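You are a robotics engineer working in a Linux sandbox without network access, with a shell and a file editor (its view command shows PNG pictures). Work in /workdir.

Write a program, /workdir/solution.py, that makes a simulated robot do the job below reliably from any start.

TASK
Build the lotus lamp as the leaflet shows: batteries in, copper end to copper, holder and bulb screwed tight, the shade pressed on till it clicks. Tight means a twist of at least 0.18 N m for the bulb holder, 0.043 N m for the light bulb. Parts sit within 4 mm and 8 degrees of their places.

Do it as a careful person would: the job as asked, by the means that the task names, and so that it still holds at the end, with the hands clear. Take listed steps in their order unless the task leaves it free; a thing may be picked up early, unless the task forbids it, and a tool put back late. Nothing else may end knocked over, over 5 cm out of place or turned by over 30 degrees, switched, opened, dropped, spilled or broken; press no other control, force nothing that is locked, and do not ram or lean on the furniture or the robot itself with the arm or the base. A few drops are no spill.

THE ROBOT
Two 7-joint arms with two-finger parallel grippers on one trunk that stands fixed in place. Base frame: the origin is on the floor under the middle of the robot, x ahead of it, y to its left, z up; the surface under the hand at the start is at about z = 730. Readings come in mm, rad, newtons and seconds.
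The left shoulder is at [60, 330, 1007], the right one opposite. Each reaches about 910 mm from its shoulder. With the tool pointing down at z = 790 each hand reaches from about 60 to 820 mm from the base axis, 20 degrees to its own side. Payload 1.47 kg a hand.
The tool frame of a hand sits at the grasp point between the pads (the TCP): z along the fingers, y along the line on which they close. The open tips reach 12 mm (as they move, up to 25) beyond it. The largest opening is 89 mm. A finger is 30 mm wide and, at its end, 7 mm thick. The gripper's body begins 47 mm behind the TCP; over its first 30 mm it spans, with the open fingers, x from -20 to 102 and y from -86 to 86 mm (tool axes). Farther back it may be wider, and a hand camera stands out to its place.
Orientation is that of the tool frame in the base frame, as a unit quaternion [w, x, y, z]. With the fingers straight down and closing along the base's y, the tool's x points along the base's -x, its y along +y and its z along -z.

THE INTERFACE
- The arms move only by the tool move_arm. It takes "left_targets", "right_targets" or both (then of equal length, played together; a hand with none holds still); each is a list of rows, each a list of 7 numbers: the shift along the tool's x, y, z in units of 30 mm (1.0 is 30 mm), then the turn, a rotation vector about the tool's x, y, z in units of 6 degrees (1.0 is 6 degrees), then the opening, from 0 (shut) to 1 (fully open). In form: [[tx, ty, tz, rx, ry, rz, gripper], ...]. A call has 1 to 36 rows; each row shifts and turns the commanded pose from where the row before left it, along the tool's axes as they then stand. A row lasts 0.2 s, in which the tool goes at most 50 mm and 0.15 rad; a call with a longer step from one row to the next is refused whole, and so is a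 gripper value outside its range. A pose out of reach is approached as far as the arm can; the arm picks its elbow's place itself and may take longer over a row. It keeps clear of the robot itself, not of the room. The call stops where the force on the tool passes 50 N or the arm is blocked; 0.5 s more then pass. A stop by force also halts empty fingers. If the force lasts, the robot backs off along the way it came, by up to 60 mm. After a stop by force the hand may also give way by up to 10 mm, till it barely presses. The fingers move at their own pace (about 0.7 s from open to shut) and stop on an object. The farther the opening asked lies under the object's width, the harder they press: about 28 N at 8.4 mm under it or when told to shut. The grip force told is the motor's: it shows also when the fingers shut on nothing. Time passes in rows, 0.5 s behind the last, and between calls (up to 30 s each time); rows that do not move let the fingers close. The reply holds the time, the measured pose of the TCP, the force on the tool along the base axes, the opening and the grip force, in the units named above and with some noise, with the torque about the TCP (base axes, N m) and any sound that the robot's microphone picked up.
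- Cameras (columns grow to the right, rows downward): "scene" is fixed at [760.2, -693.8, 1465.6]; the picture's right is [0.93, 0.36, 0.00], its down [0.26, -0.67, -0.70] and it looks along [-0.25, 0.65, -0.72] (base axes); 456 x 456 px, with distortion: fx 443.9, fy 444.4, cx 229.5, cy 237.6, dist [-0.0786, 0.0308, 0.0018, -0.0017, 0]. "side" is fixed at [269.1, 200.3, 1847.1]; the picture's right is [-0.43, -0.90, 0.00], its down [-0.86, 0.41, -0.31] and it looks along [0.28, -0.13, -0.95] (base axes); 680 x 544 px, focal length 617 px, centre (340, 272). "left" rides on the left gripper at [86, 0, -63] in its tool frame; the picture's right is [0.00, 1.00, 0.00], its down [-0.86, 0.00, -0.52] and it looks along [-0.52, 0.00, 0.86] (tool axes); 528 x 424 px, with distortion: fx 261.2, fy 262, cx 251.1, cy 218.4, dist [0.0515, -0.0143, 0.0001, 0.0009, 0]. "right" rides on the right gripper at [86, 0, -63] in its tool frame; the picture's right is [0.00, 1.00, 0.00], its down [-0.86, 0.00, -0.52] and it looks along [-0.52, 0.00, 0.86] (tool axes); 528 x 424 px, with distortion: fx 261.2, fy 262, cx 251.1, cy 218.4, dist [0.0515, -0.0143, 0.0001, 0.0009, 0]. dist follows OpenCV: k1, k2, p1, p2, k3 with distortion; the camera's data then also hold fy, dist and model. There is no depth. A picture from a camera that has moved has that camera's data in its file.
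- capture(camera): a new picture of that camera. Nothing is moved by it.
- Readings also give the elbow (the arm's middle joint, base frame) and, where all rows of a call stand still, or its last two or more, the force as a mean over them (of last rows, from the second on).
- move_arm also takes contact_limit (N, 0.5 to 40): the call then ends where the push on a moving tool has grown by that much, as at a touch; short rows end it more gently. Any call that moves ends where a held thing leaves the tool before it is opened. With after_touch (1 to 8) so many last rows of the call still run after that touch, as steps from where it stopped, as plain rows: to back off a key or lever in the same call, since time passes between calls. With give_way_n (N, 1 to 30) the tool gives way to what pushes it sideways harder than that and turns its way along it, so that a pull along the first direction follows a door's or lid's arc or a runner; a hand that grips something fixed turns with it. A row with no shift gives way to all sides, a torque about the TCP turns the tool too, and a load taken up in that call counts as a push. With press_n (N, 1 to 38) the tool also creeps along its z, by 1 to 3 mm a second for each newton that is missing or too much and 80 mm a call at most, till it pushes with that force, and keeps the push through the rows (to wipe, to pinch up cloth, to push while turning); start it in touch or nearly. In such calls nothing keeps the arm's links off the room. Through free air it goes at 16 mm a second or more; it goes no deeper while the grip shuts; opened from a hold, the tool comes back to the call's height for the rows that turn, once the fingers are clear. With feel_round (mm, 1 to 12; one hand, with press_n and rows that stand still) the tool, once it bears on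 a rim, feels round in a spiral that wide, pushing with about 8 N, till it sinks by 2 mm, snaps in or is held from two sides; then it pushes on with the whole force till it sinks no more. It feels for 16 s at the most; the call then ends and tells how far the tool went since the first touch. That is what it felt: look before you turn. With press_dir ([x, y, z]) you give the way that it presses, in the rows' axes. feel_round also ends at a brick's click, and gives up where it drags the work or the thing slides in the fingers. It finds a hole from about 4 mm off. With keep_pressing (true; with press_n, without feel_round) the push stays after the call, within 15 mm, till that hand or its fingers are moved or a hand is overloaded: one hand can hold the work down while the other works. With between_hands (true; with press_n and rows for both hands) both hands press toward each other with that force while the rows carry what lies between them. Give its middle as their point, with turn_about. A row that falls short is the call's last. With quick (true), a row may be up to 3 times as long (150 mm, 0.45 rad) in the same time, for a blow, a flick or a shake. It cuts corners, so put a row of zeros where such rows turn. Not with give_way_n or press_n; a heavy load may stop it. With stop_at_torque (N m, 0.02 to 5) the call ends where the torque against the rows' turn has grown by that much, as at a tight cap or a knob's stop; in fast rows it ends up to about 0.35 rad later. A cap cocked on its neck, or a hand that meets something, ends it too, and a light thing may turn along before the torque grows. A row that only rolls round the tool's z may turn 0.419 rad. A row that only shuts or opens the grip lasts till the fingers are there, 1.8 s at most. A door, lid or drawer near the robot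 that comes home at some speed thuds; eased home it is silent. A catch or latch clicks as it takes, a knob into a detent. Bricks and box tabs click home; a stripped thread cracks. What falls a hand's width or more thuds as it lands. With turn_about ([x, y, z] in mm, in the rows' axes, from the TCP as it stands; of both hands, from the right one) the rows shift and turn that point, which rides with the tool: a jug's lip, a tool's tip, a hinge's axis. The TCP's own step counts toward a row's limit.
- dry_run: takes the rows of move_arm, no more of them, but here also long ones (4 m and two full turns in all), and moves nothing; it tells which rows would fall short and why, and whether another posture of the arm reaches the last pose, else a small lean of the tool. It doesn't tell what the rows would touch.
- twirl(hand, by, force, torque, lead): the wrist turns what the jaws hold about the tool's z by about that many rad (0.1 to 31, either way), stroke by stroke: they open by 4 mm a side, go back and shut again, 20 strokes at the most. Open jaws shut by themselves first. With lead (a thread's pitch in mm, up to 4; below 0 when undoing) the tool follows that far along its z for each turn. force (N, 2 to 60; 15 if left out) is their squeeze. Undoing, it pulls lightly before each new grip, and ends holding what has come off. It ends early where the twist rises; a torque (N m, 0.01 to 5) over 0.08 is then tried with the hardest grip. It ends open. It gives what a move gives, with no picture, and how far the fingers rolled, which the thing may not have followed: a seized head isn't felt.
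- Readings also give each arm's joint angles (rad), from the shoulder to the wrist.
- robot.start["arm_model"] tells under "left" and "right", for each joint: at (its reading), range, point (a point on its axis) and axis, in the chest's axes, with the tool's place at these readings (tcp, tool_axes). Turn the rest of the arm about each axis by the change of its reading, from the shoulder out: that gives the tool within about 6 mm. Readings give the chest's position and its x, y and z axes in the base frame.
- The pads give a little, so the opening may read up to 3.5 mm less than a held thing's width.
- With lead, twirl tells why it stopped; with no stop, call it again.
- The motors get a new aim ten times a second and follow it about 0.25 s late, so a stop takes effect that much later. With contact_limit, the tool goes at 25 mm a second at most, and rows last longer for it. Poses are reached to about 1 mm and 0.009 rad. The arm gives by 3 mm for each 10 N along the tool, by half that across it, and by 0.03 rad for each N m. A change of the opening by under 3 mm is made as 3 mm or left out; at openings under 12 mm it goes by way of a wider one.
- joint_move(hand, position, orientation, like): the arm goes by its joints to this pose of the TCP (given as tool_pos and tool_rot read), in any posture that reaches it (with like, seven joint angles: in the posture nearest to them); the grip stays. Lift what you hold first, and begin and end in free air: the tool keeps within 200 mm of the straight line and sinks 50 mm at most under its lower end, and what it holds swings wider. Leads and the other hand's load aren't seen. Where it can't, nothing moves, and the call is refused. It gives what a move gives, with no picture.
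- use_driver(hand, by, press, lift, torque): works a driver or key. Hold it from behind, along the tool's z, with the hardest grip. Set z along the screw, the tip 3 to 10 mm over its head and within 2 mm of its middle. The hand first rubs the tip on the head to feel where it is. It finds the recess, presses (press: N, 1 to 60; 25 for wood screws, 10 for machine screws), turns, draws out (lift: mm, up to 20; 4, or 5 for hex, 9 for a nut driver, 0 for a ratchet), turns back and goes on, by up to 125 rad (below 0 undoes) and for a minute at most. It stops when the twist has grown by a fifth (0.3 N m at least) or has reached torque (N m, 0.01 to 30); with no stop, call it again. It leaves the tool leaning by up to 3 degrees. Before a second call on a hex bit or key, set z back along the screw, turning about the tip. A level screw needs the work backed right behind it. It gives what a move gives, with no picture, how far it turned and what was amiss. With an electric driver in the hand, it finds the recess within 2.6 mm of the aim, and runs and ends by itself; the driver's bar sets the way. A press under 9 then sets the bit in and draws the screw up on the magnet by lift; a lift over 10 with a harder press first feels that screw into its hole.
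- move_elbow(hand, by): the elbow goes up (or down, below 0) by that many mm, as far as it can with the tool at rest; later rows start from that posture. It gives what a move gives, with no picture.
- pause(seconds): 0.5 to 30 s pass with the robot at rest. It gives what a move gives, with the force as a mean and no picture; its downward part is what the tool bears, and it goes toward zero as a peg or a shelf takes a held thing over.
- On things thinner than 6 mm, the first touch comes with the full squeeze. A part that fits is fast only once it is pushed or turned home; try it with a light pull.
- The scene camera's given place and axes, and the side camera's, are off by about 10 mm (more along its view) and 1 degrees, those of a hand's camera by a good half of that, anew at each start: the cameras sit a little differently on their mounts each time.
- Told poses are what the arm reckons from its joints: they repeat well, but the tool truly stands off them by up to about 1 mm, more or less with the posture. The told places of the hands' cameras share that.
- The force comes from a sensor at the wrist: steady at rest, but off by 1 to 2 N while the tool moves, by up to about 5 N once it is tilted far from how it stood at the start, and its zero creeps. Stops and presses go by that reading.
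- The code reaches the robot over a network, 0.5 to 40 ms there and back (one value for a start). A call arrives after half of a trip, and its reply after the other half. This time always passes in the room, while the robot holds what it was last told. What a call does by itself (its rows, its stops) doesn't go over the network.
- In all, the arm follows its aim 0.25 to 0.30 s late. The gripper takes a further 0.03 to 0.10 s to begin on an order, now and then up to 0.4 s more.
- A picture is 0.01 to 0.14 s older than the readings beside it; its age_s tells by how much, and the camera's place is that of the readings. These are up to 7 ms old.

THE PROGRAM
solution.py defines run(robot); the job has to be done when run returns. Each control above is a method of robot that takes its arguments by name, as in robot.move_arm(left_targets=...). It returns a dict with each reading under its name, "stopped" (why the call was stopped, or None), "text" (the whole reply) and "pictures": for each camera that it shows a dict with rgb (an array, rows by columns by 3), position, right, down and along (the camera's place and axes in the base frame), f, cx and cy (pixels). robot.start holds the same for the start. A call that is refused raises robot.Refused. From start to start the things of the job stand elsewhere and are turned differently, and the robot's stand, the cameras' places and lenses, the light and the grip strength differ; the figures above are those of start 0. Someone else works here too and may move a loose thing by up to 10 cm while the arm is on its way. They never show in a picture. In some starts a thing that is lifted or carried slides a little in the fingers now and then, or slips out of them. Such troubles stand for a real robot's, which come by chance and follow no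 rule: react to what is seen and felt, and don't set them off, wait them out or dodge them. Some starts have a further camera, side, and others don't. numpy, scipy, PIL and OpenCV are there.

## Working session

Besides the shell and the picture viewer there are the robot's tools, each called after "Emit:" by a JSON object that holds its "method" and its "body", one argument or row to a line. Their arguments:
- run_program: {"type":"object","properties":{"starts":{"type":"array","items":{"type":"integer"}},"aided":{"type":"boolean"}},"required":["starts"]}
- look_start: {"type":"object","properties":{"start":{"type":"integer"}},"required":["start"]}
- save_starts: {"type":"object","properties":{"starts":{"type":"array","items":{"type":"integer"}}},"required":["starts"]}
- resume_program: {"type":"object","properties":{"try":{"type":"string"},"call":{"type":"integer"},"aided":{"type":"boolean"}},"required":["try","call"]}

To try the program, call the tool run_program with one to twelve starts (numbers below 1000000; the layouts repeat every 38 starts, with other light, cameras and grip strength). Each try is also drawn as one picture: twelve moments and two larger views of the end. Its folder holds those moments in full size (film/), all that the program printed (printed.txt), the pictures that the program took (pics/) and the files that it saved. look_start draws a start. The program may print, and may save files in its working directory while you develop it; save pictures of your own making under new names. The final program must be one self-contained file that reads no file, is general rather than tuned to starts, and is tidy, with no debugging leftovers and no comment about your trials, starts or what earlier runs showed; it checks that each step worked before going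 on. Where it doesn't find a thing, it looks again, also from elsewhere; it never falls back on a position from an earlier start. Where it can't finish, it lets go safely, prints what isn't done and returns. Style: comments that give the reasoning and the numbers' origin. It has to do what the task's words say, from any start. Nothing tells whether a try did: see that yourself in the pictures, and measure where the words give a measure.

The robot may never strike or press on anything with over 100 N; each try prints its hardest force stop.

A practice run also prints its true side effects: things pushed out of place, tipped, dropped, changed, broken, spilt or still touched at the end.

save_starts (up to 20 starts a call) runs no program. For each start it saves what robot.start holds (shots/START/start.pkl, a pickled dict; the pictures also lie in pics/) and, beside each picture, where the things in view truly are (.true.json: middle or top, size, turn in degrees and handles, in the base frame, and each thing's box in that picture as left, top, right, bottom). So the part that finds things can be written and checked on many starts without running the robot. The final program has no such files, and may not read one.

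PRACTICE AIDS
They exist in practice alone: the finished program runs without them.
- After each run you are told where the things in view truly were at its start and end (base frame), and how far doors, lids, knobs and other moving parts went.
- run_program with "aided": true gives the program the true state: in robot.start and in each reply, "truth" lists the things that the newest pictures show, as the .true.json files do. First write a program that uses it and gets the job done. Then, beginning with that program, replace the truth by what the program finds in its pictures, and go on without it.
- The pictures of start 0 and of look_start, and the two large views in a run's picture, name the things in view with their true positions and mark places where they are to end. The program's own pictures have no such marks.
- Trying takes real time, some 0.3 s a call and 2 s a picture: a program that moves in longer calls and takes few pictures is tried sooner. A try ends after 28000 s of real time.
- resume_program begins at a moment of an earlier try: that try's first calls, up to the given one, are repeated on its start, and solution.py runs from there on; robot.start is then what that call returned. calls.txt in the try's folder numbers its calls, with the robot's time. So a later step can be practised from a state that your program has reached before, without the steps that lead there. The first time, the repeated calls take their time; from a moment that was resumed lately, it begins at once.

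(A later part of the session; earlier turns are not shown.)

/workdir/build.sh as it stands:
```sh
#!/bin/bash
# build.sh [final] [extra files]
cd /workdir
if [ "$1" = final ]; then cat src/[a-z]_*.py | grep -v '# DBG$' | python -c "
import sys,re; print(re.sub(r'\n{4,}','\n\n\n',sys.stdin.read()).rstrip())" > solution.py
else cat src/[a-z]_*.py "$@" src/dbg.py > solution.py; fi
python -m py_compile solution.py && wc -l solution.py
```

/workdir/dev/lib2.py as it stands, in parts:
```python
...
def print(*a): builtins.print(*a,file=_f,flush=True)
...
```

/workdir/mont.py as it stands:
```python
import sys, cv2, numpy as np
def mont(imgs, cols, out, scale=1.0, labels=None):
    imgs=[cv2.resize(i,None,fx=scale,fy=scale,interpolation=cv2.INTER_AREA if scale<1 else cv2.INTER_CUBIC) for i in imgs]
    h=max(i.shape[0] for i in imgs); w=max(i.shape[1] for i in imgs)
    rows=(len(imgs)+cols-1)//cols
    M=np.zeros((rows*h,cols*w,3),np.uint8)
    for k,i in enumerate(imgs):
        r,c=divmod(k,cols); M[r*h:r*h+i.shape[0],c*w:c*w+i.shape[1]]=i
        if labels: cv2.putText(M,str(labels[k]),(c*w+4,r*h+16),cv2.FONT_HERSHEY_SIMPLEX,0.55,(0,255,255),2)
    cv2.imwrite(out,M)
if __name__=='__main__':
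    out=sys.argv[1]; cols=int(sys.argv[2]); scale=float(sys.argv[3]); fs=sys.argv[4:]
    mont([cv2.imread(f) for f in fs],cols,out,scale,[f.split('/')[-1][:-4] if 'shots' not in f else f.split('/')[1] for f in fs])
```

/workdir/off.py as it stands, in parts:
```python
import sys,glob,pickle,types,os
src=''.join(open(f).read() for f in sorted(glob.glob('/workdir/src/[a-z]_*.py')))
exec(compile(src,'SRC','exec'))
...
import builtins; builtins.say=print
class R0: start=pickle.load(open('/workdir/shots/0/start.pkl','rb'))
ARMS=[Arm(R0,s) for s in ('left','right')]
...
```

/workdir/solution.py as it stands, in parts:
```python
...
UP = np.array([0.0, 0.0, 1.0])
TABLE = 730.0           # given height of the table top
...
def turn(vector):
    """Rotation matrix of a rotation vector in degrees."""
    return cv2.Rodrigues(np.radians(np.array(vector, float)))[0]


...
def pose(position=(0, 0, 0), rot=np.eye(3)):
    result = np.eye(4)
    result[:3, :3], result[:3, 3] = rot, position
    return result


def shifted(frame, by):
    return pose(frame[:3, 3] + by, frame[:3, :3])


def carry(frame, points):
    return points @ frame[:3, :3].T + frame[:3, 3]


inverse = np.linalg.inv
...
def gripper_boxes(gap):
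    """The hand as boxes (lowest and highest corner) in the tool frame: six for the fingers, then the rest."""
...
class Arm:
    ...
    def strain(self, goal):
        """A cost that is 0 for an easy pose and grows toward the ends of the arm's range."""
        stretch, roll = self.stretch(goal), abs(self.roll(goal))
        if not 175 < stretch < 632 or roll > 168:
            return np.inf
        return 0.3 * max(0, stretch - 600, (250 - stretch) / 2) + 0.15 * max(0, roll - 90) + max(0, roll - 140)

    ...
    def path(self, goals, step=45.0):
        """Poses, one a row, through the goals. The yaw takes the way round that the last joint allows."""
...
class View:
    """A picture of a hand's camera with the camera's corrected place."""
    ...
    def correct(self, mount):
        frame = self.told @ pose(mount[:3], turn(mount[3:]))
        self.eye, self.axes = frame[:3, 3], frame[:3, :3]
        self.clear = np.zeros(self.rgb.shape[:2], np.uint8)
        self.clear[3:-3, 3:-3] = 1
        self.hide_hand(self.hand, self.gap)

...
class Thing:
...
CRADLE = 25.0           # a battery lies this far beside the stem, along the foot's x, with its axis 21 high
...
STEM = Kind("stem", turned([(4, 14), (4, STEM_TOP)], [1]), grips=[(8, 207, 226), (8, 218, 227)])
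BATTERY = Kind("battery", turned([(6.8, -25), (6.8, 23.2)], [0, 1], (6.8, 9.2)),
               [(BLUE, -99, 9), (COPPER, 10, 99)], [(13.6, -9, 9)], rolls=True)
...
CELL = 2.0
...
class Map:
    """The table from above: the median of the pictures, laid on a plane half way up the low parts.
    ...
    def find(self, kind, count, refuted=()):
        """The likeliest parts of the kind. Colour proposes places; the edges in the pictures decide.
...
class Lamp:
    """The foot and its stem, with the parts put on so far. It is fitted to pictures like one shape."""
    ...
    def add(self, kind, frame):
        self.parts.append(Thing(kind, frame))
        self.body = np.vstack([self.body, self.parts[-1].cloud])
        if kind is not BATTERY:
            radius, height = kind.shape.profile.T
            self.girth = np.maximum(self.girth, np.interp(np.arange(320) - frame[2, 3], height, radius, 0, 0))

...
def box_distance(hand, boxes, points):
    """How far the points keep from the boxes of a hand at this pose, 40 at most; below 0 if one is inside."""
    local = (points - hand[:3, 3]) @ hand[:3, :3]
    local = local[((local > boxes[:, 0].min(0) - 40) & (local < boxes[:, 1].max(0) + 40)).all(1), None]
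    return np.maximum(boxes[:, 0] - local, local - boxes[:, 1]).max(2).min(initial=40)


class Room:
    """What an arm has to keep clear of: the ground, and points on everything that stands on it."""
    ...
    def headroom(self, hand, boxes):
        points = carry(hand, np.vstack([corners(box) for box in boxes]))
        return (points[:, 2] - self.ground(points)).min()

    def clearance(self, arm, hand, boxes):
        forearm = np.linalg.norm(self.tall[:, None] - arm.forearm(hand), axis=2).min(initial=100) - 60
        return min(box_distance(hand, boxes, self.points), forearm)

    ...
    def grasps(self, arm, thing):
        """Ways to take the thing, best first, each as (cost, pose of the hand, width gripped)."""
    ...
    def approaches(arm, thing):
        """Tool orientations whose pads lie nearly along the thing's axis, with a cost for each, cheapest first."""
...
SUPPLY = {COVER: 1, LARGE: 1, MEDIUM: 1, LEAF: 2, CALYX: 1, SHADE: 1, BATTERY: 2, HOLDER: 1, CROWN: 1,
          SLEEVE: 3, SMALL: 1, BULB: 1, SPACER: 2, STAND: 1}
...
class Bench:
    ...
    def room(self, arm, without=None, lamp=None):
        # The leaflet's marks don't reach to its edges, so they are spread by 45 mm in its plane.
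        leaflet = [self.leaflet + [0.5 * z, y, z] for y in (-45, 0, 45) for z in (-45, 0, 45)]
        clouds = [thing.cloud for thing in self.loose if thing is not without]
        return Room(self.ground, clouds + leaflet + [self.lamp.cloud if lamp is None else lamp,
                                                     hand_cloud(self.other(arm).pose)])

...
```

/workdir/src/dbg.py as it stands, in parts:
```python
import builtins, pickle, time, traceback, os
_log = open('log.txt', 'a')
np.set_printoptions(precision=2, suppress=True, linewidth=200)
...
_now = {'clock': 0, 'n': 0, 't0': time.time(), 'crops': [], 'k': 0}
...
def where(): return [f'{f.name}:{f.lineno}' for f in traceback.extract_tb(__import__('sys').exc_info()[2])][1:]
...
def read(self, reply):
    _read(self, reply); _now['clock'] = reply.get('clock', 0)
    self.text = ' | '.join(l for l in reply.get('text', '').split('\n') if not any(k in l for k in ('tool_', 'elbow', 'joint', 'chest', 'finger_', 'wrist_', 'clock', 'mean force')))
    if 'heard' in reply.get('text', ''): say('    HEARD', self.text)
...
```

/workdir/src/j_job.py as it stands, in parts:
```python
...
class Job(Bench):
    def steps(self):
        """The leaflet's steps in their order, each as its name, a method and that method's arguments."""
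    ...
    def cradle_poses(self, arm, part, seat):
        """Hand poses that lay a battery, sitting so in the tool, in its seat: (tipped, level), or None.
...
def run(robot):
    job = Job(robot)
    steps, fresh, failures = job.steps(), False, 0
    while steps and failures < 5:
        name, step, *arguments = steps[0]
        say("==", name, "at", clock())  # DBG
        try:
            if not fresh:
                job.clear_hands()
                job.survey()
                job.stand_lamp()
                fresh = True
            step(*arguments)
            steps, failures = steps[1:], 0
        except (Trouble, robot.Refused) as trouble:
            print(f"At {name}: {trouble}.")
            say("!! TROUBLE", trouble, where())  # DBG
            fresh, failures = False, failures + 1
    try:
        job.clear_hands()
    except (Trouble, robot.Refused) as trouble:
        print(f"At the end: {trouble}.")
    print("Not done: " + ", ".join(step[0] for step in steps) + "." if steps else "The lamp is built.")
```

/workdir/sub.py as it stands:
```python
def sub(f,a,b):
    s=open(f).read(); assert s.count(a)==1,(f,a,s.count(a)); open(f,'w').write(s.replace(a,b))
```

```bash
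cd /workdir && head -30 runs/027_start0/calls.txt | cut -c1-150; tail -2 runs/027_start0/calls.txt | cut -c1-150; tail -1 runs/027_start0/log.txt
cat >> src/dbg.py <<'EOF'
_states = []
def _kinds(): return {k.name: k for k in globals().values() if isinstance(k, Kind)}
def snap(job, label, left=None):
    T = lambda t: (t.kind.name, t.frame.copy())
    if job.map is None: return
    _states.append(dict(label=label, call=_now['n'], left=left, lamp=job.lamp.frame.copy(), parts=[T(p) for p in job.lamp.parts[2:]], loose=[T(t) for t in job.loose],
        leaflet=job.leaflet, boards=np.packbits(job.map.boards), table=np.packbits(job.map.table), worker=job.worker and job.worker.side, skew=job.skew,
        held=job.held and (job.held[0].side, T(job.held[1])), origin=job.origin and T(job.origin),
        arms=[{k: getattr(a, k) for k in ('mount', 'pose', 'command', 'adrift', 'opening', 'gap', 'joints', 'squeeze', 'force')} for a in job.arms]))
def restore(job, s):
    K = _kinds(); T = lambda t: Thing(K[t[0]], np.array(t[1]))
    job.lamp = Lamp(np.array(s['lamp']))
    for n, f in s['parts']: job.lamp.add(K[n], np.array(f))
    job.loose, job.leaflet, job.skew = [T(t) for t in s['loose']], s['leaflet'], s['skew']
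    m = job.map = Map.__new__(Map)
    x, y = np.meshgrid(np.arange(180, 960, CELL), np.arange(-640, 820, CELL), indexing="ij"); m.grid = np.dstack([x, y, np.full(x.shape, TABLE + 15)])
    m.boards, m.table = (np.unpackbits(s[k])[:x.size].reshape(x.shape) > 0 for k in ('boards', 'table')); m.free = m.table.copy()
    A = {a.side: a for a in job.arms}
    for a, d in zip(job.arms, s['arms']): a.__dict__.update(d)
    job.worker = A.get(s['worker']); job.held = s['held'] and (A[s['held'][0]], T(s['held'][1])); job.origin = s['origin'] and T(s['origin'])
def dump():
    pickle.dump(dict(shots=_shots, fits=_fits, states=_states, crops=[cv2.imencode('.jpg', c)[1] for c in _now['crops']]), open('dbg.pkl', 'wb'))
def resume(job, steps):
    if '_RESUME' not in globals(): return steps, False
    import base64, zlib
    s = pickle.loads(zlib.decompress(base64.b64decode(_RESUME))); restore(job, s); _now['n'] = s['call']
    return steps[len(steps) - s['left']:], True
EOF
python - <<'EOF'
from sub import sub
sub('src/j_job.py','''    while steps and failures < 5:
''','''    steps, fresh = resume(job, steps)  # DBG
    while steps and failures < 5:
''')
sub('src/j_job.py','''                fresh = True
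''','''                fresh = True
            snap(job, name, len(steps))  # DBG
''')
sub('src/j_job.py','''where())  # DBG
''','''where())  # DBG
            snap(job, "TROUBLE " + str(trouble))  # DBG
            if STOP_AT_TROUBLE: return  # DBG
''')
sub('src/dbg.py','_log = open','STOP_AT_TROUBLE = True\n_log = open')
EOF
cat > st.py <<'EOF'
"""offline access to a run's debug dump"""
import os,glob,pickle,types,builtins,sys
os.chdir('/workdir')
src=''.join(open(f).read() for f in sorted(glob.glob('/workdir/src/[a-z]_*.py')))+open('/workdir/src/dbg.py').read().replace("open('log.txt', 'a')","__import__('sys').stdout")
open('/tmp/SRC.py','w').write(src)
exec(compile(src,'/tmp/SRC.py','exec'))
from mont import mont
class R0:
    start=pickle.load(open('/workdir/shots/0/start.pkl','rb'))
    class Refused(Exception): pass
def folder(r): return sorted(glob.glob(f'/workdir/runs/{r}*'))[-1]
def load(r): return pickle.load(open(folder(r)+'/dbg.pkl','rb'))
def job_of(D,i=-1):
    j=Job(R0); restore(j,D['states'][i]); return j
def view_of(D,n,eye=None):
    s=D['shots'][n]; pic=dict(s['pic']); pic['rgb']=cv2.imdecode(pic['rgb'],1)
    v=View(pic,types.SimpleNamespace(pose=s['pose'],gap=s['gap'],mount=s['mount'])); v.number=n
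    if eye is not None: v.eye=eye
    return v
EOF
cat > crops.py <<'EOF'
import sys,glob,pickle,cv2
from mont import mont
D=pickle.load(open(sorted(glob.glob(f'/workdir/runs/{sys.argv[1]}*'))[-1]+'/dbg.pkl','rb'))
C=D['crops']; print(len(C)); a=int(sys.argv[2]) if len(sys.argv)>2 else 0; b=int(sys.argv[3]) if len(sys.argv)>3 else a+40
mont([cv2.imdecode(c,1) for c in C[a:b or None]],min(8,len(C[a:b or None])),'/workdir/v.png')
EOF
cat > res.py <<'EOF'
"""res.py RUN index : build solution.py that resumes at that snapshot; prints the call number"""
import sys,glob,pickle,zlib,base64,os
f=sorted(glob.glob(f'/workdir/runs/{sys.argv[1]}*'))[-1]; D=pickle.load(open(f+'/dbg.pkl','rb'))
if len(sys.argv)<3:
    for i,s in enumerate(D['states']): print(i,s['call'],s['label'])
else:
    s=D['states'][int(sys.argv[2])]
    open('/tmp/resume.py','w').write('_RESUME = %r\n'%base64.b64encode(zlib.compress(pickle.dumps(s))).decode())
    os.system('./build.sh /tmp/resume.py'); print(os.path.basename(f),s['call'],s['label'])
EOF
cat > t20.py <<'EOF'
from st import *
D=load('027')
V=[view_of(D,n) for n in range(16)]
for h in ('left','right'):
    m=[s['mount'] for s in D['shots'] if s['side']==h][-1]
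    for v,s in zip(V,D['shots']):
        if s['side']==h: v.correct(m)
j=Job(R0); j.leaflet=np.array([[900,0,900.]]); j.map=Map(V,j.leaflet); j.lamp=Lamp(pose([432.2,73.7,730],turn(UP*-46.7)))
j.loose=[t for k,n in SUPPLY.items() for t in j.map.find(k,n)]
snap(j,'x'); pickle.dump(dict(states=_states) if 0 else dict(states=__import__('st')._states),open('/tmp/s0.pkl','wb'))
EOF
python t20.py; cat > t21.py <<'EOF'
from st import *
j=job_of(pickle.load(open('/tmp/s0.pkl','rb')))
th=[t for t in j.loose if t.kind is BATTERY][0]
seat=j.lamp.frame@pose([0, CRADLE, 21], turn([0, -90, 0]))
for arm in j.arms:
    print(arm.side,len(Room.approaches(arm,th)))
    for c,h,w in itertools.islice(j.room(arm,th).grasps(arm,th),12):
        part=inverse(h)@th.frame
        print(round(c,1),h[:3,3],h[:3,2],part[:3,3],part[:3,2],j.cradle_poses(arm,part,seat) is not None)
EOF
python t21.py
```

```text
1 1.0 s move_arm
2 4.4 s joint_move
3 5.6 s move_arm
4 8.8 s joint_move
5 10.6 s move_arm
6 10.6 s capture
7 13.2 s move_arm
8 13.2 s capture
9 16.2 s move_arm
10 16.2 s capture
11 18.8 s move_arm
12 18.8 s capture
13 20.8 s move_arm
14 20.8 s capture
15 22.8 s move_arm
16 22.8 s capture
17 25.2 s move_arm
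18 25.2 s capture
19 28.0 s move_arm
20 28.0 s capture
21 29.0 s move_arm
22 31.0 s joint_move
23 34.1 s move_arm
24 34.1 s capture
25 36.7 s move_arm
26 36.7 s capture
27 39.7 s move_arm
28 39.7 s capture
29 42.5 s move_arm
30 42.5 s capture
275 396.3 s move_arm
276 398.2 s joint_move
end 398 s, call 276, real 349
left 105
12.5 [ 381.41 -121.64  767.72] [ 0.48  0.17 -0.86] [-9.57  0.   23.31] [ 0.87 -0.    0.5 ] False
12.6 [ 380.54 -117.37  767.72] [ 0.51  0.03 -0.86] [-9.57  0.   23.31] [ 0.87 -0.    0.5 ] False
13.3 [ 384.16 -121.05  767.46] [ 0.38  0.16 -0.91] [-9.54  0.   22.8 ] [0.91 0.   0.41] False
13.4 [ 383.3  -116.83  767.46] [ 0.41  0.   -0.91] [-9.54  0.   22.8 ] [ 0.91 -0.    0.41] False
14.0 [ 378.6  -122.2   767.66] [ 0.56  0.19 -0.81] [-9.6   0.   23.82] [0.81 0.   0.59] False
14.1 [ 377.73 -117.95  767.66] [ 0.59  0.05 -0.81] [-9.6  -0.   23.82] [ 0.81 -0.    0.59] False
14.5 [ 378.8  -122.14  767.46] [ 0.38  0.16 -0.91] [-4.54  0.   25.03] [0.91 0.   0.41] False
14.5 [ 377.94 -117.92  767.46] [ 0.41  0.   -0.91] [-4.54  0.   25.03] [ 0.91 -0.    0.41] False
15.4 [ 375.76 -122.74  767.28] [ 0.64  0.2  -0.74] [-9.63 -0.   24.34] [0.74 0.   0.67] False
15.5 [ 374.9  -118.55  767.28] [ 0.67  0.07 -0.74] [-9.63 -0.   24.34] [0.74 0.   0.67] False
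17.5 [ 388.01 -120.3   767.72] [-0.5  -0.03 -0.86] [-9.57 -0.   23.31] [-0.87 -0.   -0.5 ] False
18.0 [ 387.15 -116.03  767.72] [-0.47 -0.17 -0.86] [-9.57  0.   23.31] [-0.87 -0.   -0.5 ] False
right 114
16.3 [ 383.3  -116.83  767.46] [ 0.41  0.   -0.91] [-9.54  0.   22.8 ] [ 0.91 -0.    0.41] False
17.4 [ 377.94 -117.92  767.46] [ 0.41  0.   -0.91] [-4.54  0.   25.03] [ 0.91 -0.    0.41] False
17.8 [ 380.54 -117.37  767.72] [ 0.51  0.03 -0.86] [-9.57  0.   23.31] [ 0.87 -0.    0.5 ] False
18.8 [ 384.16 -121.05  767.46] [ 0.38  0.16 -0.91] [-9.54  0.   22.8 ] [0.91 0.   0.41] False
19.9 [ 381.41 -121.64  767.72] [ 0.48  0.17 -0.86] [-9.57  0.   23.31] [ 0.87 -0.    0.5 ] False
20.0 [ 378.8  -122.14  767.46] [ 0.38  0.16 -0.91] [-4.54  0.   25.03] [0.91 0.   0.41] False
20.9 [ 377.73 -117.95  767.66] [ 0.59  0.05 -0.81] [-9.6  -0.   23.82] [ 0.81 -0.    0.59] False
22.6 [ 378.6  -122.2   767.66] [ 0.56  0.19 -0.81] [-9.6   0.   23.82] [0.81 0.   0.59] False
23.4 [ 374.9  -118.55  767.28] [ 0.67  0.07 -0.74] [-9.63 -0.   24.34] [0.74 0.   0.67] False
23.9 [ 374.88 -118.52  767.72] [ 0.51  0.03 -0.86] [-4.57  0.   26.2 ] [ 0.87 -0.    0.5 ] False
24.5 [ 375.76 -122.74  767.28] [ 0.64  0.2  -0.74] [-9.63 -0.   24.34] [0.74 0.   0.67] False
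26.0 [ 375.75 -122.79  767.72] [ 0.48  0.17 -0.86] [-4.57  0.   26.2 ] [ 0.87 -0.    0.5 ] False
```

```bash
cd /workdir && cat > t21.py <<'EOF'
from st import *
j=job_of(pickle.load(open('/tmp/s0.pkl','rb')))
th=[t for t in j.loose if t.kind is BATTERY][0]
seat=j.lamp.frame@pose([0, CRADLE, 21], turn([0, -90, 0]))
arm=j.arms[1]
for c,h,w in list(itertools.islice(j.room(arm,th).grasps(arm,th),12))[::3]:
    part=inverse(h)@th.frame
    print(round(c,1),h[:3,3],h[:3,2],part[:3,3],part[:3,2])
    room, boxes, axis = j.room(arm), gripper_boxes(20), seat[:3, 2]
    stem, across = carry(j.lamp.frame, STEM.cloud), np.cross(axis, UP)
    flat_end = carry(seat, -25 * UP)
    tip = pose(flat_end, turn(9 * across)) @ pose(-flat_end)
    hands = [seat @ pose(rot=turn(UP * spin)) @ inverse(part) for spin in range(0, 360, 6)]
    for hand in [hand for hand in hands if hand[2, 2] < 0 and abs(hand[2, 1]) < 0.4]:
        both = [shifted(tip @ hand, UP * 8), shifted(hand, UP * 3)]
        print('   ',round(hand[2,1],2),round(arm.strain(hand),1),np.array([[box_distance(each, boxes, stem),room.headroom(each, boxes),room.clearance(arm, each, boxes[6:])] for each in both]).ravel())
EOF
python t21.py; ls runs; grep -l -i batter runs/*/solution.py | head -30
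```

```text
16.3 [ 383.3  -116.83  767.46] [ 0.41  0.   -0.91] [-9.54  0.   22.8 ] [ 0.91 -0.    0.41]
    0.34 0.1 [-6.96  8.22 -6.42 -7.57 -0.11 -7.57]
    0.24 0.0 [-13.98   9.81 -13.98 -13.81   1.51 -13.81]
    0.14 0.0 [-12.35  11.5  -12.35 -11.32   3.22 -11.32]
    0.03 0.0 [-4.28 13.27  1.56 -6.57  5.01 -5.67]
    -0.07 0.0 [-1.97 12.67  3.63 -6.03  4.41 -5.9 ]
    -0.17 0.0 [-0.63 10.93  3.78 -5.73  2.64 -5.73]
    -0.28 0.0 [ 1.06  9.27  4.52 -5.89  0.96 -5.89]
    -0.37 0.0 [ 2.4   7.71  4.97 -1.07 -0.62 -1.07]
18.8 [ 384.16 -121.05  767.46] [ 0.38  0.16 -0.91] [-9.54  0.   22.8 ] [0.91 0.   0.41]
    0.37 0.1 [-6.88  7.71 -3.85 -6.92 -0.62 -5.97]
    0.28 0.0 [-12.09   9.27 -12.09 -12.13   0.96 -12.13]
    0.17 0.0 [-13.96  10.93 -13.96 -13.83   2.64 -13.83]
    0.07 0.0 [-5.38 12.67 -3.48 -6.56  4.4  -6.34]
    -0.03 0.0 [-2.47 13.26  3.86 -6.76  5.01 -6.25]
    -0.14 0.0 [-1.05 11.5   4.32 -6.4   3.22 -6.4 ]
    -0.24 0.0 [ 0.72  9.81  4.21 -5.75  1.51 -5.75]
    -0.34 0.0 [ 2.06  8.21  5.21 -3.38 -0.11 -3.38]
20.9 [ 377.73 -117.95  767.66] [ 0.59  0.05 -0.81] [-9.6  -0.   23.82] [ 0.81 -0.    0.59]
    0.34 0.5 [-6.96  8.29 -1.33 -6.94 -0.1  -4.82]
    0.24 0.2 [-10.67   9.89 -10.67 -13.57   1.51 -13.57]
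    0.14 0.0 [-13.99  11.57 -13.99 -13.42   3.22 -13.42]
    0.03 0.0 [-3.97 13.34  1.04 -4.19  5.01  1.25]
    -0.07 0.0 [-1.76 12.74 14.05 -1.75  4.41  6.42]
    -0.17 0.0 [-0.   11.   15.8  -0.08  2.64  6.04]
    -0.28 0.0 [ 1.88  9.34 15.97  1.32  0.96  6.82]
    -0.37 0.0 [ 3.04  7.78 16.77  2.45 -0.62  6.52]
23.9 [ 374.88 -118.52  767.72] [ 0.51  0.03 -0.86] [-4.57  0.   26.2 ] [ 0.87 -0.    0.5 ]
    0.34 0.4 [-6.96  7.35 -3.36 -6.94 -0.1  -6.01]
    0.24 0.1 [-12.46   8.95 -12.46 -13.78   1.51 -13.78]
    0.14 0.0 [-13.99  10.64 -13.99 -12.58   3.22 -12.58]
    0.03 0.0 [-3.87 12.4   0.94 -4.08  5.01  1.5 ]
    -0.07 0.0 [-1.55 11.81 13.45 -1.75  4.41  4.46]
    -0.17 0.0 [ 0.41 10.07 13.54 -0.08  2.64  4.14]
    -0.28 0.0 [ 2.1   8.41 14.67  1.75  0.96  4.8 ]
    -0.37 0.0 [ 3.68  6.84 14.92  3.27 -0.62  4.86]
003_start5
004_start0
005_start0
006_start0
007_start0
008_start0
009_start0
009_start1
010_start0
010_start3
010_start8
011_start0
012_start0
013_start0
014_start0
015_start0
016_start0
017_start0
018_start0
019_start0
020_start27
021_start40
021_start43
022_start0
023_start39
023_start42
023_start46
023_start47
023_start51
023_start61
023_start71
023_start75
024_start0
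025_start0
026_start0
027_start0
runs/010_start0/solution.py
runs/010_start3/solution.py
runs/010_start8/solution.py
runs/011_start0/solution.py
runs/019_start0/solution.py
runs/022_start0/solution.py
runs/027_start0/solution.py
```

```bash
cd /workdir && ls; for r in 010_start0 011_start0; do echo == $r; grep -n -i -A45 'def run' runs/$r/solution.py | head -80; cat runs/$r/printed.txt | cut -c1-200 | head -40; done
```

```text
__pycache__
ba.py
build.sh
crops.py
dev
fit0.py
geo.py
lay.py
leaf.py
leaf2.py
learn.py
mont.py
off.py
ortho.py
pics
res.py
runs
shots
solution.py
src
st.py
start0
sub.py
t1.py
t10.py
t11.py
t12.py
t13.py
t14.py
t15.py
t2.py
t20.py
t21.py
t3.py
t4.py
t5.py
t6.py
t7.py
t8.py
t9.py
tab.py
tmp
tru.py
zoomg.py
== 010_start0
68:def run(robot):
69-    b=Bot(robot)
70-    T=robot.start['truth']
71-    for h,name in (('left','calyx'),('right','battery')):
72-        c=np.array([t for t in T if t['name']==name][0]['centre'])
73-        if h=='right': c=c+[60,-130,0]
74-        c[0]=min(c[0],540)
75-        b.go(h,[b.cmd[h][0][0],b.cmd[h][0][1],1060])
76-        b.go(h,[c[0]-50,c[1],1030],tool(0))
77-        b.go(h,[c[0]-50,c[1],900],tool(0))
78-        for g in (1,0.7,0.45,0.22,0.05):
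79-            b.go(h,g=g,still=3); b.cap(h,'f')
80-        b.grip[h]=1
81-        for psi,lean,dx,dz in ((0,0,40,900),(0,0,40,840),(60,0,0,880),(120,0,0,880),(-60,0,0,880),(-120,0,0,880),(0,25,0,880),(0,-15,0,880),(-70,25,0,880),(70,25,0,880)):
82-            R=tool(psi,lean)
83-            b.go(h,[c[0]+dx,c[1],dz],R); b.cap(h,'b')
84-        b.go(h,[400,SH[h][1],1030],tool(0))
85-    b.save()
86-    print(b.log[0]['rep'].keys())
87-    for k in range(12): print('.'*150)
l [ 483.1  228.1 1060.7] e [ 0.4 -0.7  0.7] 0.11 F [-0.1, -0.4, 0.0] T [0.03, -0.03, 0.0] gap 88.8 0.1 j7 -2.55 t 1.0 
l [ 457.   274.8 1047.7] e [ 41.  -73.2  17.7] 109.95 F [0.1, 0.0, -0.2] T [-0.01, 0.0, 0.01] gap 88.8 0.0 j7 -3.06 t 3.8 ['left hand out of reach, approached as far as the arm can: row 11 (row 11: jo
l [ 456.5  275.3 1048.7] e [ 40.5 -72.7 148.7] 109.95 F [-0.1, 0.0, -0.2] T [-0.01, -0.02, 0.01] gap 88.8 0.1 j7 -3.06 t 4.6 ['left hand out of reach, approached as far as the arm can: row 1 (row 1: j
l [ 456.5  275.3 1048.6] e [ 0.   0.  -0.1] 0.00 F [0.1, -0.1, -0.2] T [0.01, 0.0, 0.01] gap 88.8 0.0 j7 -3.06 t 5.9 
l [ 456.5  275.3 1048.6] e [ 0.   0.  -0.1] 0.00 F [0.0, 0.0, -0.1] T [0.0, 0.0, 0.02] gap 62.0 0.1 j7 -3.06 t 7.5 
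l [ 456.5  275.3 1048.7] e [0. 0. 0.] 0.00 F [0.0, -0.2, 0.0] T [0.01, -0.01, 0.01] gap 39.9 0.0 j7 -3.06 t 9.1 
l [ 456.5  275.3 1048.6] e [ 0.   0.  -0.1] 0.00 F [0.0, 0.0, 0.0] T [-0.01, -0.01, 0.01] gap 20.1 0.2 j7 -3.06 t 10.7 
l [ 456.5  275.3 1048.6] e [ 0.   0.  -0.1] 0.00 F [0.0, -0.2, -0.1] T [0.02, -0.02, 0.01] gap 4.0 0.1 j7 -3.06 t 12.3 
l [ 456.5  275.3 1048.7] e [-49.5 -72.7 148.7] 109.95 F [0.1, -0.2, 0.0] T [0.01, 0.01, 0.01] gap 88.8 0.0 j7 -3.06 t 13.7 ['left hand out of reach, approached as far as the arm can: row 1 (row 1: joi
l [ 456.5  275.3 1048.6] e [-49.5 -72.7 208.6] 109.95 F [0.1, -0.1, -0.1] T [0.01, 0.0, 0.02] gap 88.8 0.0 j7 -3.06 t 14.4 ['left hand out of reach, approached as far as the arm can: row 1 (row 1: joi
l [ 456.5  275.3 1048.6] e [ -9.5 -72.7 168.6] 49.95 F [0.3, -0.2, 0.0] T [0.02, 0.03, 0.01] gap 88.8 0.0 j7 -3.06 t 15.2 ['left hand out of reach, approached as far as the arm can: row 1 (row 1: join
l [ 457.2  276.8 1045.4] e [ -8.8 -71.2 165.4] 10.05 F [0.1, 0.0, -0.1] T [-0.01, 0.01, 0.0] gap 88.8 0.1 j7 -3.06 t 16.0 ["left hand out of reach, approached as far as the arm can: row 1 (row 1: the 
l [ 457.1  276.8 1045.6] e [ -8.9 -71.2 165.6] 169.95 F [0.1, -0.1, 0.0] T [0.0, 0.01, 0.01] gap 88.8 0.0 j7 -3.06 t 16.8 ['left hand out of reach, approached as far as the arm can: row 1 (row 1: join
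l [ 457.1  276.8 1045.5] e [ -8.9 -71.2 165.5] 130.05 F [0.3, -0.2, 0.1] T [0.02, 0.04, 0.0] gap 88.8 0.2 j7 -3.06 t 17.6 ['left hand out of reach, approached as far as the arm can: row 1 (row 1: join
l [ 457.1  276.8 1045.5] e [ -8.9 -71.2 165.5] 111.81 F [0.0, -0.1, 0.0] T [0.01, 0.0, 0.01] gap 88.8 0.0 j7 -3.06 t 18.4 ['left hand out of reach, approached as far as the arm can: row 1 (row 1: join
l [ 457.1  276.8 1045.5] e [ -8.9 -71.2 165.5] 110.65 F [0.1, -0.2, 0.1] T [0.03, 0.01, 0.0] gap 88.8 0.1 j7 -3.06 t 19.2 ['left hand out of reach, approached as far as the arm can: row 1 (row 1: join
l [ 457.1  276.8 1045.5] e [ -8.9 -71.2 165.5] 179.93 F [0.1, -0.1, -0.1] T [0.02, 0.01, 0.0] gap 88.8 0.0 j7 -3.06 t 20.0 ['left hand out of reach, approached as far as the arm can: row 1 (row 1: joi
l [ 457.1  276.8 1045.5] e [ -8.9 -71.2 165.5] 46.80 F [0.0, -0.1, 0.2] T [0.01, 0.0, 0.01] gap 88.8 0.0 j7 -3.06 t 20.8 ['left hand out of reach, approached as far as the arm can: row 1 (row 1: joint
l [ 457.1  276.8 1045.5] e [ 57.1 -53.2  15.5] 109.95 F [0.1, -0.1, 0.1] T [0.01, 0.01, 0.01] gap 88.8 0.0 j7 -3.06 t 21.6 ['left hand out of reach, approached as far as the arm can: row 1 (row 1: joi
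r [ 408.4 -216.7 1060.2] e [-0.3 -0.3  0.2] 0.00 F [-0.1, 0.3, 0.5] T [-0.05, -0.02, -0.01] gap 88.8 0.1 j7 -2.42 t 22.3 
r [ 393.9 -249.  1029.6] e [-0.1  0.  -0.4] 0.38 F [-0.3, 0.4, 0.5] T [-0.05, -0.05, -0.01] gap 88.8 0.1 j7 0.38 t 27.9 
r [ 394.  -249.3  900.4] e [ 0.  -0.3  0.4] 0.28 F [-0.1, 0.2, 0.6] T [-0.04, -0.04, -0.02] gap 88.8 0.1 j7 0.36 t 29.1 
r [ 394.  -249.3  900. ] e [ 0.  -0.3  0. ] 0.20 F [-0.1, 0.0, 0.4] T [0.0, -0.03, 0.0] gap 88.8 0.1 j7 0.36 t 30.5 
r [ 394.  -249.3  900. ] e [ 0.  -0.3  0. ] 0.20 F [-0.2, 0.0, 0.4] T [-0.01, -0.04, 0.0] gap 62.0 0.1 j7 0.36 t 32.3 
r [ 394.  -249.3  900. ] e [ 0.  -0.3  0. ] 0.20 F [-0.1, -0.1, 0.5] T [0.01, -0.02, 0.0] gap 39.9 0.0 j7 0.36 t 33.9 
r [ 394.  -249.3  900. ] e [ 0.  -0.3  0. ] 0.20 F [-0.1, 0.1, 0.5] T [-0.01, -0.02, 0.0] gap 20.1 0.0 j7 0.36 t 35.5 
r [ 394.  -249.3  900. ] e [ 0.  -0.3  0. ] 0.20 F [-0.1, 0.0, 0.4] T [0.0, -0.03, 0.0] gap 4.0 0.1 j7 0.36 t 37.0 
r [ 484.5 -248.8  899.5] e [ 0.5  0.2 -0.5] 0.43 F [-0.2, 0.2, 0.4] T [-0.04, -0.03, -0.01] gap 88.8 0.1 j7 0.21 t 38.6 
r [ 483.4 -249.5  840. ] e [-0.6 -0.5  0. ] 0.40 F [-0.4, 0.0, 0.3] T [-0.01, -0.07, -0.01] gap 88.8 0.1 j7 0.16 t 39.7 
r [ 444.1 -248.9  879.2] e [ 0.1  0.1 -0.8] 0.34 F [-0.2, 0.2, 0.5] T [-0.02, -0.03, -0.01] gap 88.8 0.0 j7 -0.78 t 42.1 
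r [ 444.6 -249.2  879.2] e [ 0.6 -0.2 -0.8] 0.25 F [-0.1, 0.1, 0.3] T [-0.01, -0.01, 0.0] gap 88.8 0.1 j7 -1.80 t 44.5 
r [ 444.3 -249.   879.3] e [ 0.3  0.  -0.7] 0.25 F [-0.1, 0.0, 0.3] T [-0.02, -0.03, 0.0] gap 88.8 0.0 j7 1.29 t 50.1 
r [ 444.4 -249.6  879.5] e [ 0.4 -0.6 -0.5] 0.11 F [0.1, 0.1, 0.3] T [-0.02, 0.01, -0.01] gap 88.8 0.0 j7 2.32 t 52.5 
r [ 444.  -249.8  879.7] e [ 0.  -0.8 -0.3] 0.26 F [-0.2, 0.4, 0.3] T [-0.07, 0.0, -0.03] gap 88.8 0.2 j7 0.74 t 56.5 
r [ 444.6 -249.3  879.6] e [ 0.6 -0.3 -0.4] 0.24 F [-0.1, 0.0, 0.3] T [0.0, -0.04, -0.01] gap 88.8 0.1 j7 0.12 t 58.3 
r [ 444.5 -249.2  879.7] e [ 0.5 -0.2 -0.3] 0.23 F [-0.4, 0.4, 0.3] T [-0.03, -0.05, -0.01] gap 88.8 0.1 j7 2.05 t 61.1 
r [ 444.1 -249.1  879.5] e [ 0.1 -0.1 -0.5] 0.26 F [0.2, -0.1, 0.4] T [-0.03, 0.03, 0.0] gap 88.8 0.1 j7 -0.87 t 65.7 
r [ 400.2 -330.2 1029.9] e [ 0.2 -0.2 -0.1] 0.11 F [0.0, -0.3, 0.5] T [0.01, -0.01, -0.01] gap 88.8 0.1 j7 0.30 t 68.2 
dict_keys(['stopped', 'text', 'taken', 'truth'])
......................................................................................................................................................
== 011_start0
73:def run(robot):
74-    b=Bot(robot); h='right'
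75-    b.go('left',[400,330,1060]); b.go('left',[400,330,1060],tool(0))
76-    b.go(h,[400,-250,1030],tool(0))
77-    F=np.array([555,79,0.])
78-    for c,psi,side in (((384,-119),12,-1),((397,-182),192,1)):
79-        R=tool(psi,36); c=np.array([*c,743.])
80-        corner=c-dirv(psi)*3-EZ*6.2
81-        p=corner-R@np.array([-15,0,25.])
82-        b.go(h,p+EZ*100,R,g=28/89); b.go(h,p+EZ*15); b.go(h,p,step=5,contact_limit=5); b.go(h,g=0,still=1)
83-        inhand=b.pose(h)[1].T@(c-b.pose(h)[0])
84-        b.go(h,p+EZ*120); b.cap(h)
85-        R=Rot.from_rotvec(dirv(24)*np.radians(-10*side)).as_matrix()@tool(24,36)
86-        seat=F+dirv(114)*25*side+EZ*751
87-        p=seat-R@inhand
88-        b.go(h,p+EZ*110-dirv(24)*90,R)
89-        b.go(h,p+EZ*30-dirv(24)*60)
90-        b.go(h,p+EZ*20); b.cap(h)
91-        b.go(h,p-EZ*4,step=3,contact_limit=4); b.cap(h); b.truth('battery')
92-        b.go(h,still=5,press_n=15,press_dir=list(R.T@-EZ)); b.truth('battery')
93-        b.go(h,g=18/89,still=2); b.cap(h)
94-        b.go(h,p+EZ*20); b.go(h,p+EZ*30-dirv(24)*60); b.cap(h); b.truth('battery')
95-        b.go(h,p+EZ*110-dirv(24)*90)
96-        b.go(h,[400,-200,900],tool(0))
97-    b.save()
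```

```bash
cd /workdir && cut -c1-230 runs/011_start0/printed.txt | head -50; ls runs/011_start0/pics runs/011_start0; ls runs/010_start3/pics | head -40
```

```text
runs/011_start0:
calls.txt
film
film.png
log.pkl
log.txt
pics
printed.txt
solution.py

runs/011_start0/pics:
000_left.json
000_left.png
000_right.json
000_right.png
000_scene.json
000_scene.png
000_side.json
000_side.png
012_right.json
012_right.png
016_right.json
016_right.png
019_right.json
019_right.png
020_side.json
020_side.png
022_side.json
022_side.png
025_right.json
025_right.png
028_right.json
028_right.png
029_side.json
029_side.png
039_right.json
039_right.png
044_right.json
044_right.png
046_right.json
046_right.png
047_side.json
047_side.png
050_side.json
050_side.png
052_right.json
052_right.png
055_right.json
055_right.png
056_side.json
056_side.png
000_left.json
000_left.png
000_right.json
000_right.png
000_scene.json
000_scene.png
000_side.json
000_side.png
006_left.json
006_left.png
008_left.json
008_left.png
010_left.json
010_left.png
013_left.json
013_left.png
015_left.json
015_left.png
017_left.json
017_left.png
019_left.json
019_left.png
021_left.json
021_left.png
024_left.json
024_left.png
026_left.json
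026_left.png
028_left.json
028_left.png
030_left.json
030_left.png
032_left.json
032_left.png
034_left.json
034_left.png
036_left.json
036_left.png
044_right.json
044_right.png
```

```bash
cd /workdir && cut -c1-200 runs/011_start0/log.txt | head -50; python mont.py v.png 3 1 runs/011_start0/pics/0{16,19,25}_right.png runs/010_start3/pics/0{06,13,15}_left.png
```

```text
l [ 399.7  329.7 1059.9] e [-0.3 -0.3 -0.1] 0.36 F [-0.2, 0.0, -0.1] T [0.01, -0.03, 0.01] gap 88.8 0.1 j7 -2.56 t 1.4 
l [ 400.1  329.8 1059.3] e [ 0.1 -0.2 -0.7] 0.20 F [0.0, -0.1, 0.1] T [-0.01, 0.01, 0.0] gap 88.8 0.0 j7 0.18 t 7.0 
r [ 400.2 -249.6 1030. ] e [0.2 0.4 0. ] 0.34 F [-0.1, 0.0, 0.2] T [-0.02, -0.02, 0.0] gap 88.8 0.0 j7 0.38 t 12.6 
r [ 378.7 -120.8  866.1] e [ 0.1 -0.6  0.3] 0.23 F [0.1, 0.4, 0.6] T [-0.05, 0.07, -0.04] gap 27.7 0.1 j7 1.36 t 14.5 
r [ 378.9 -121.1  780.5] e [ 0.3 -0.9 -0.3] 0.23 F [0.4, 0.0, 0.6] T [-0.01, 0.1, -0.01] gap 27.7 0.1 j7 1.37 t 15.8 
r [ 378.7 -120.7  765.5] e [ 0.1 -0.5 -0.3] 0.23 F [0.0, 0.2, 0.4] T [-0.03, 0.04, -0.02] gap 27.7 0.0 j7 1.38 t 17.0 
r [ 378.8 -120.7  765.6] e [ 0.2 -0.5 -0.2] 0.23 F [0.3, 0.0, 0.6] T [-0.02, 0.07, 0.0] gap 13.9 27.4 j7 1.38 t 18.2 
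r [ 377.8 -120.8  886.1] e [-0.8 -0.6  0.3] 0.12 F [-0.2, 0.0, 0.3] T [-0.01, 0.04, 0.0] gap 13.9 28.3 j7 1.23 t 19.6 
r [480.   13.9 883.3] e [0.1 0.6 0.1] 0.20 F [0.3, 0.6, 0.2] T [-0.09, 0.08, -0.02] gap 13.9 27.6 j7 1.42 t 20.9 
r [507.7  25.3 802.6] e [ 0.4 -0.2 -0.6] 0.24 F [0.2, 0.2, 0.2] T [-0.05, 0.06, 0.0] gap 13.9 28.2 j7 2.00 t 22.1 
r [562.2  49.2 792.7] e [ 0.1 -0.7 -0.5] 0.24 F [0.1, 0.1, 0.2] T [-0.04, 0.04, -0.01] gap 13.9 27.5 j7 1.71 t 23.2 
r [562.3  49.7 774.3] e [ 0.2 -0.2  5.1] 0.24 F [0.0, 0.3, 1.1] T [-0.07, 0.03, -0.03] gap 13.9 27.4 j7 1.81 t 25.5 ["stopped in row 8 (right hand): the force on the tool changed by as much as was ask
      TRUE battery [([566.0, 56.0, 752.0], -67.0, 90), ([397.0, -182.0, 743.0], -78.0, 90)]
r [563.4  48.1 776.6] e [ 1.1 -1.6  2.3] 0.27 F [-1.3, -4.0, 5.8] T [-0.1, -0.06, 0.04] gap 13.5 27.8 j7 1.80 t 26.5 ['stops so far: 1, the hardest at 50 N', 'stopped in row 3 (right hand): the force 
      TRUE battery [([567.0, 53.0, 758.0], -71.0, 72), ([397.0, -182.0, 743.0], -78.0, 90)]
r [563.4  47.5 776.2] e [ 0.  -0.6 -0.4] 0.13 F [0.6, -1.4, -0.2] T [-0.11, 0.05, -0.01] gap 17.2 0.1 j7 1.80 t 28.3 ['stops so far: 1, the hardest at 50 N']
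r [562.7  50.1 790. ] e [ 0.6  0.2 -3.2] 0.38 F [1.9, -3.0, -0.6] T [-0.14, -0.02, -0.03] gap 17.2 0.1 j7 1.73 t 29.1 ['stops so far: 1, the hardest at 50 N']
r [507.   27.2 801.4] e [-0.3  1.7 -1.8] 0.16 F [0.7, 0.1, 0.6] T [-0.06, 0.11, 0.01] gap 17.5 0.1 j7 2.02 t 30.1 ['stops so far: 1, the hardest at 50 N']
      TRUE battery [([566.0, 55.0, 758.0], -70.0, 72), ([397.0, -182.0, 743.0], -78.0, 90)]
r [478.8  14.1 880.4] e [-1.1  0.8 -2.8] 0.13 F [0.3, 0.2, 0.6] T [-0.06, 0.07, 0.0] gap 17.5 0.1 j7 1.47 t 31.1 ['stops so far: 1, the hardest at 50 N']
r [ 399.  -198.4  897.1] e [-1.   1.6 -2.9] 0.36 F [-0.1, 0.1, 0.4] T [-0.02, -0.02, -0.02] gap 17.5 0.1 j7 0.82 t 33.3 ['stops so far: 1, the hardest at 50 N']
r [ 401.8 -179.1  864. ] e [-0.6  1.7 -1.8] 0.17 F [-0.1, 0.2, 0.1] T [-0.02, -0.04, 0.01] gap 27.7 0.1 j7 -2.20 t 39.3 ['stops so far: 1, the hardest at 50 N']
r [ 401.4 -179.5  777.7] e [-1.   1.3 -3.1] 0.19 F [0.0, 0.1, 0.2] T [-0.02, -0.02, -0.02] gap 27.7 0.0 j7 -2.22 t 40.3 ['stops so far: 1, the hardest at 50 N']
r [ 402.3 -179.3  764.8] e [-0.1  1.5 -1. ] 0.07 F [-0.4, -0.9, 3.5] T [-0.1, -0.01, 0.0] gap 28.1 0.8 j7 -2.22 t 41.5 ['stops so far: 1, the hardest at 50 N']
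r [ 402.7 -179.4  765.1] e [ 0.3  1.4 -0.7] 0.07 F [1.0, -0.5, 5.3] T [-0.05, 0.0, 0.0] gap 13.9 28.1 j7 -2.22 t 42.8 ['stops so far: 1, the hardest at 50 N']
r [ 401.8 -180.2  884.2] e [-0.6  0.6 -1.6] 0.07 F [0.1, 0.2, 0.0] T [-0.03, -0.02, 0.01] gap 13.9 28.0 j7 -2.19 t 44.0 ['stops so far: 1, the hardest at 50 N']
r [455.9  66.4 881. ] e [-0.1  1.4 -2. ] 0.30 F [0.1, 0.3, 0.0] T [-0.04, 0.03, -0.02] gap 13.5 27.6 j7 1.48 t 49.6 ['stops so far: 1, the hardest at 50 N']
r [482.5  78.7 800.3] e [-0.9  1.5 -2.7] 0.16 F [0.3, 0.2, 0.4] T [-0.03, 0.09, -0.01] gap 13.5 28.0 j7 1.62 t 50.7 ['stops so far: 1, the hardest at 50 N']
r [537.7 103.5 791. ] e [-0.5  1.9 -2. ] 0.16 F [-0.1, 0.1, 0.4] T [-0.04, 0.03, -0.02] gap 13.5 27.7 j7 1.49 t 51.7 ['stops so far: 1, the hardest at 50 N']
r [538.2 103.4 785.6] e [-0.   1.8 16.6] 0.15 F [0.3, 0.2, 1.3] T [-0.02, 0.03, -0.01] gap 13.5 27.5 j7 1.50 t 53.1 ['stops so far: 1, the hardest at 50 N', "stopped in row 4 (right hand): the force o
      TRUE battery [([566.0, 55.0, 758.0], -70.0, 72), ([546.0, 103.0, 764.0], 114.0, 90)]
r [538.5 103.3 781. ] e [ 0.3 -0.1 -4.6] 0.74 F [-2.7, -4.7, 14.0] T [-0.08, -0.05, 0.01] gap 13.5 28.0 j7 1.52 t 54.9 ['stops so far: 1, the hardest at 50 N']
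      TRUE battery [([566.0, 55.0, 758.0], -70.0, 72), ([547.0, 103.0, 760.0], 116.0, 102)]
r [538.5 103.1 781. ] e [ 0.  -0.2  0. ] 0.00 F [0.1, 0.3, 0.5] T [-0.05, 0.06, -0.02] gap 17.5 0.1 j7 1.53 t 56.6 ['stops so far: 1, the hardest at 50 N']
r [538.1 101.8 784.2] e [-0.1  0.2 -8.8] 1.01 F [0.0, 0.3, 0.2] T [-0.04, 0.03, -0.03] gap 17.5 0.1 j7 1.49 t 57.4 ['stops so far: 1, the hardest at 50 N']
r [483.   77.  794.4] e [-0.4 -0.2 -8.6] 0.84 F [0.2, 0.3, 0.7] T [-0.05, 0.08, -0.02] gap 17.5 0.1 j7 1.62 t 58.5 ['stops so far: 1, the hardest at 50 N']
      TRUE battery [([566.0, 55.0, 758.0], -70.0, 72), ([547.0, 101.0, 758.0], 119.0, 107)]
r [457.2  65.  875.5] e [ 1.2 -0.  -7.5] 1.01 F [0.1, 0.4, 0.5] T [-0.05, 0.06, -0.04] gap 17.5 0.0 j7 1.48 t 59.6 ['stops so far: 1, the hardest at 50 N']
r [ 401.  -199.8  894. ] e [ 1.   0.2 -6. ] 0.73 F [-0.2, 0.0, 0.6] T [0.0, -0.04, -0.01] gap 17.5 0.1 j7 0.94 t 61.6 ['stops so far: 1, the hardest at 50 N']
```

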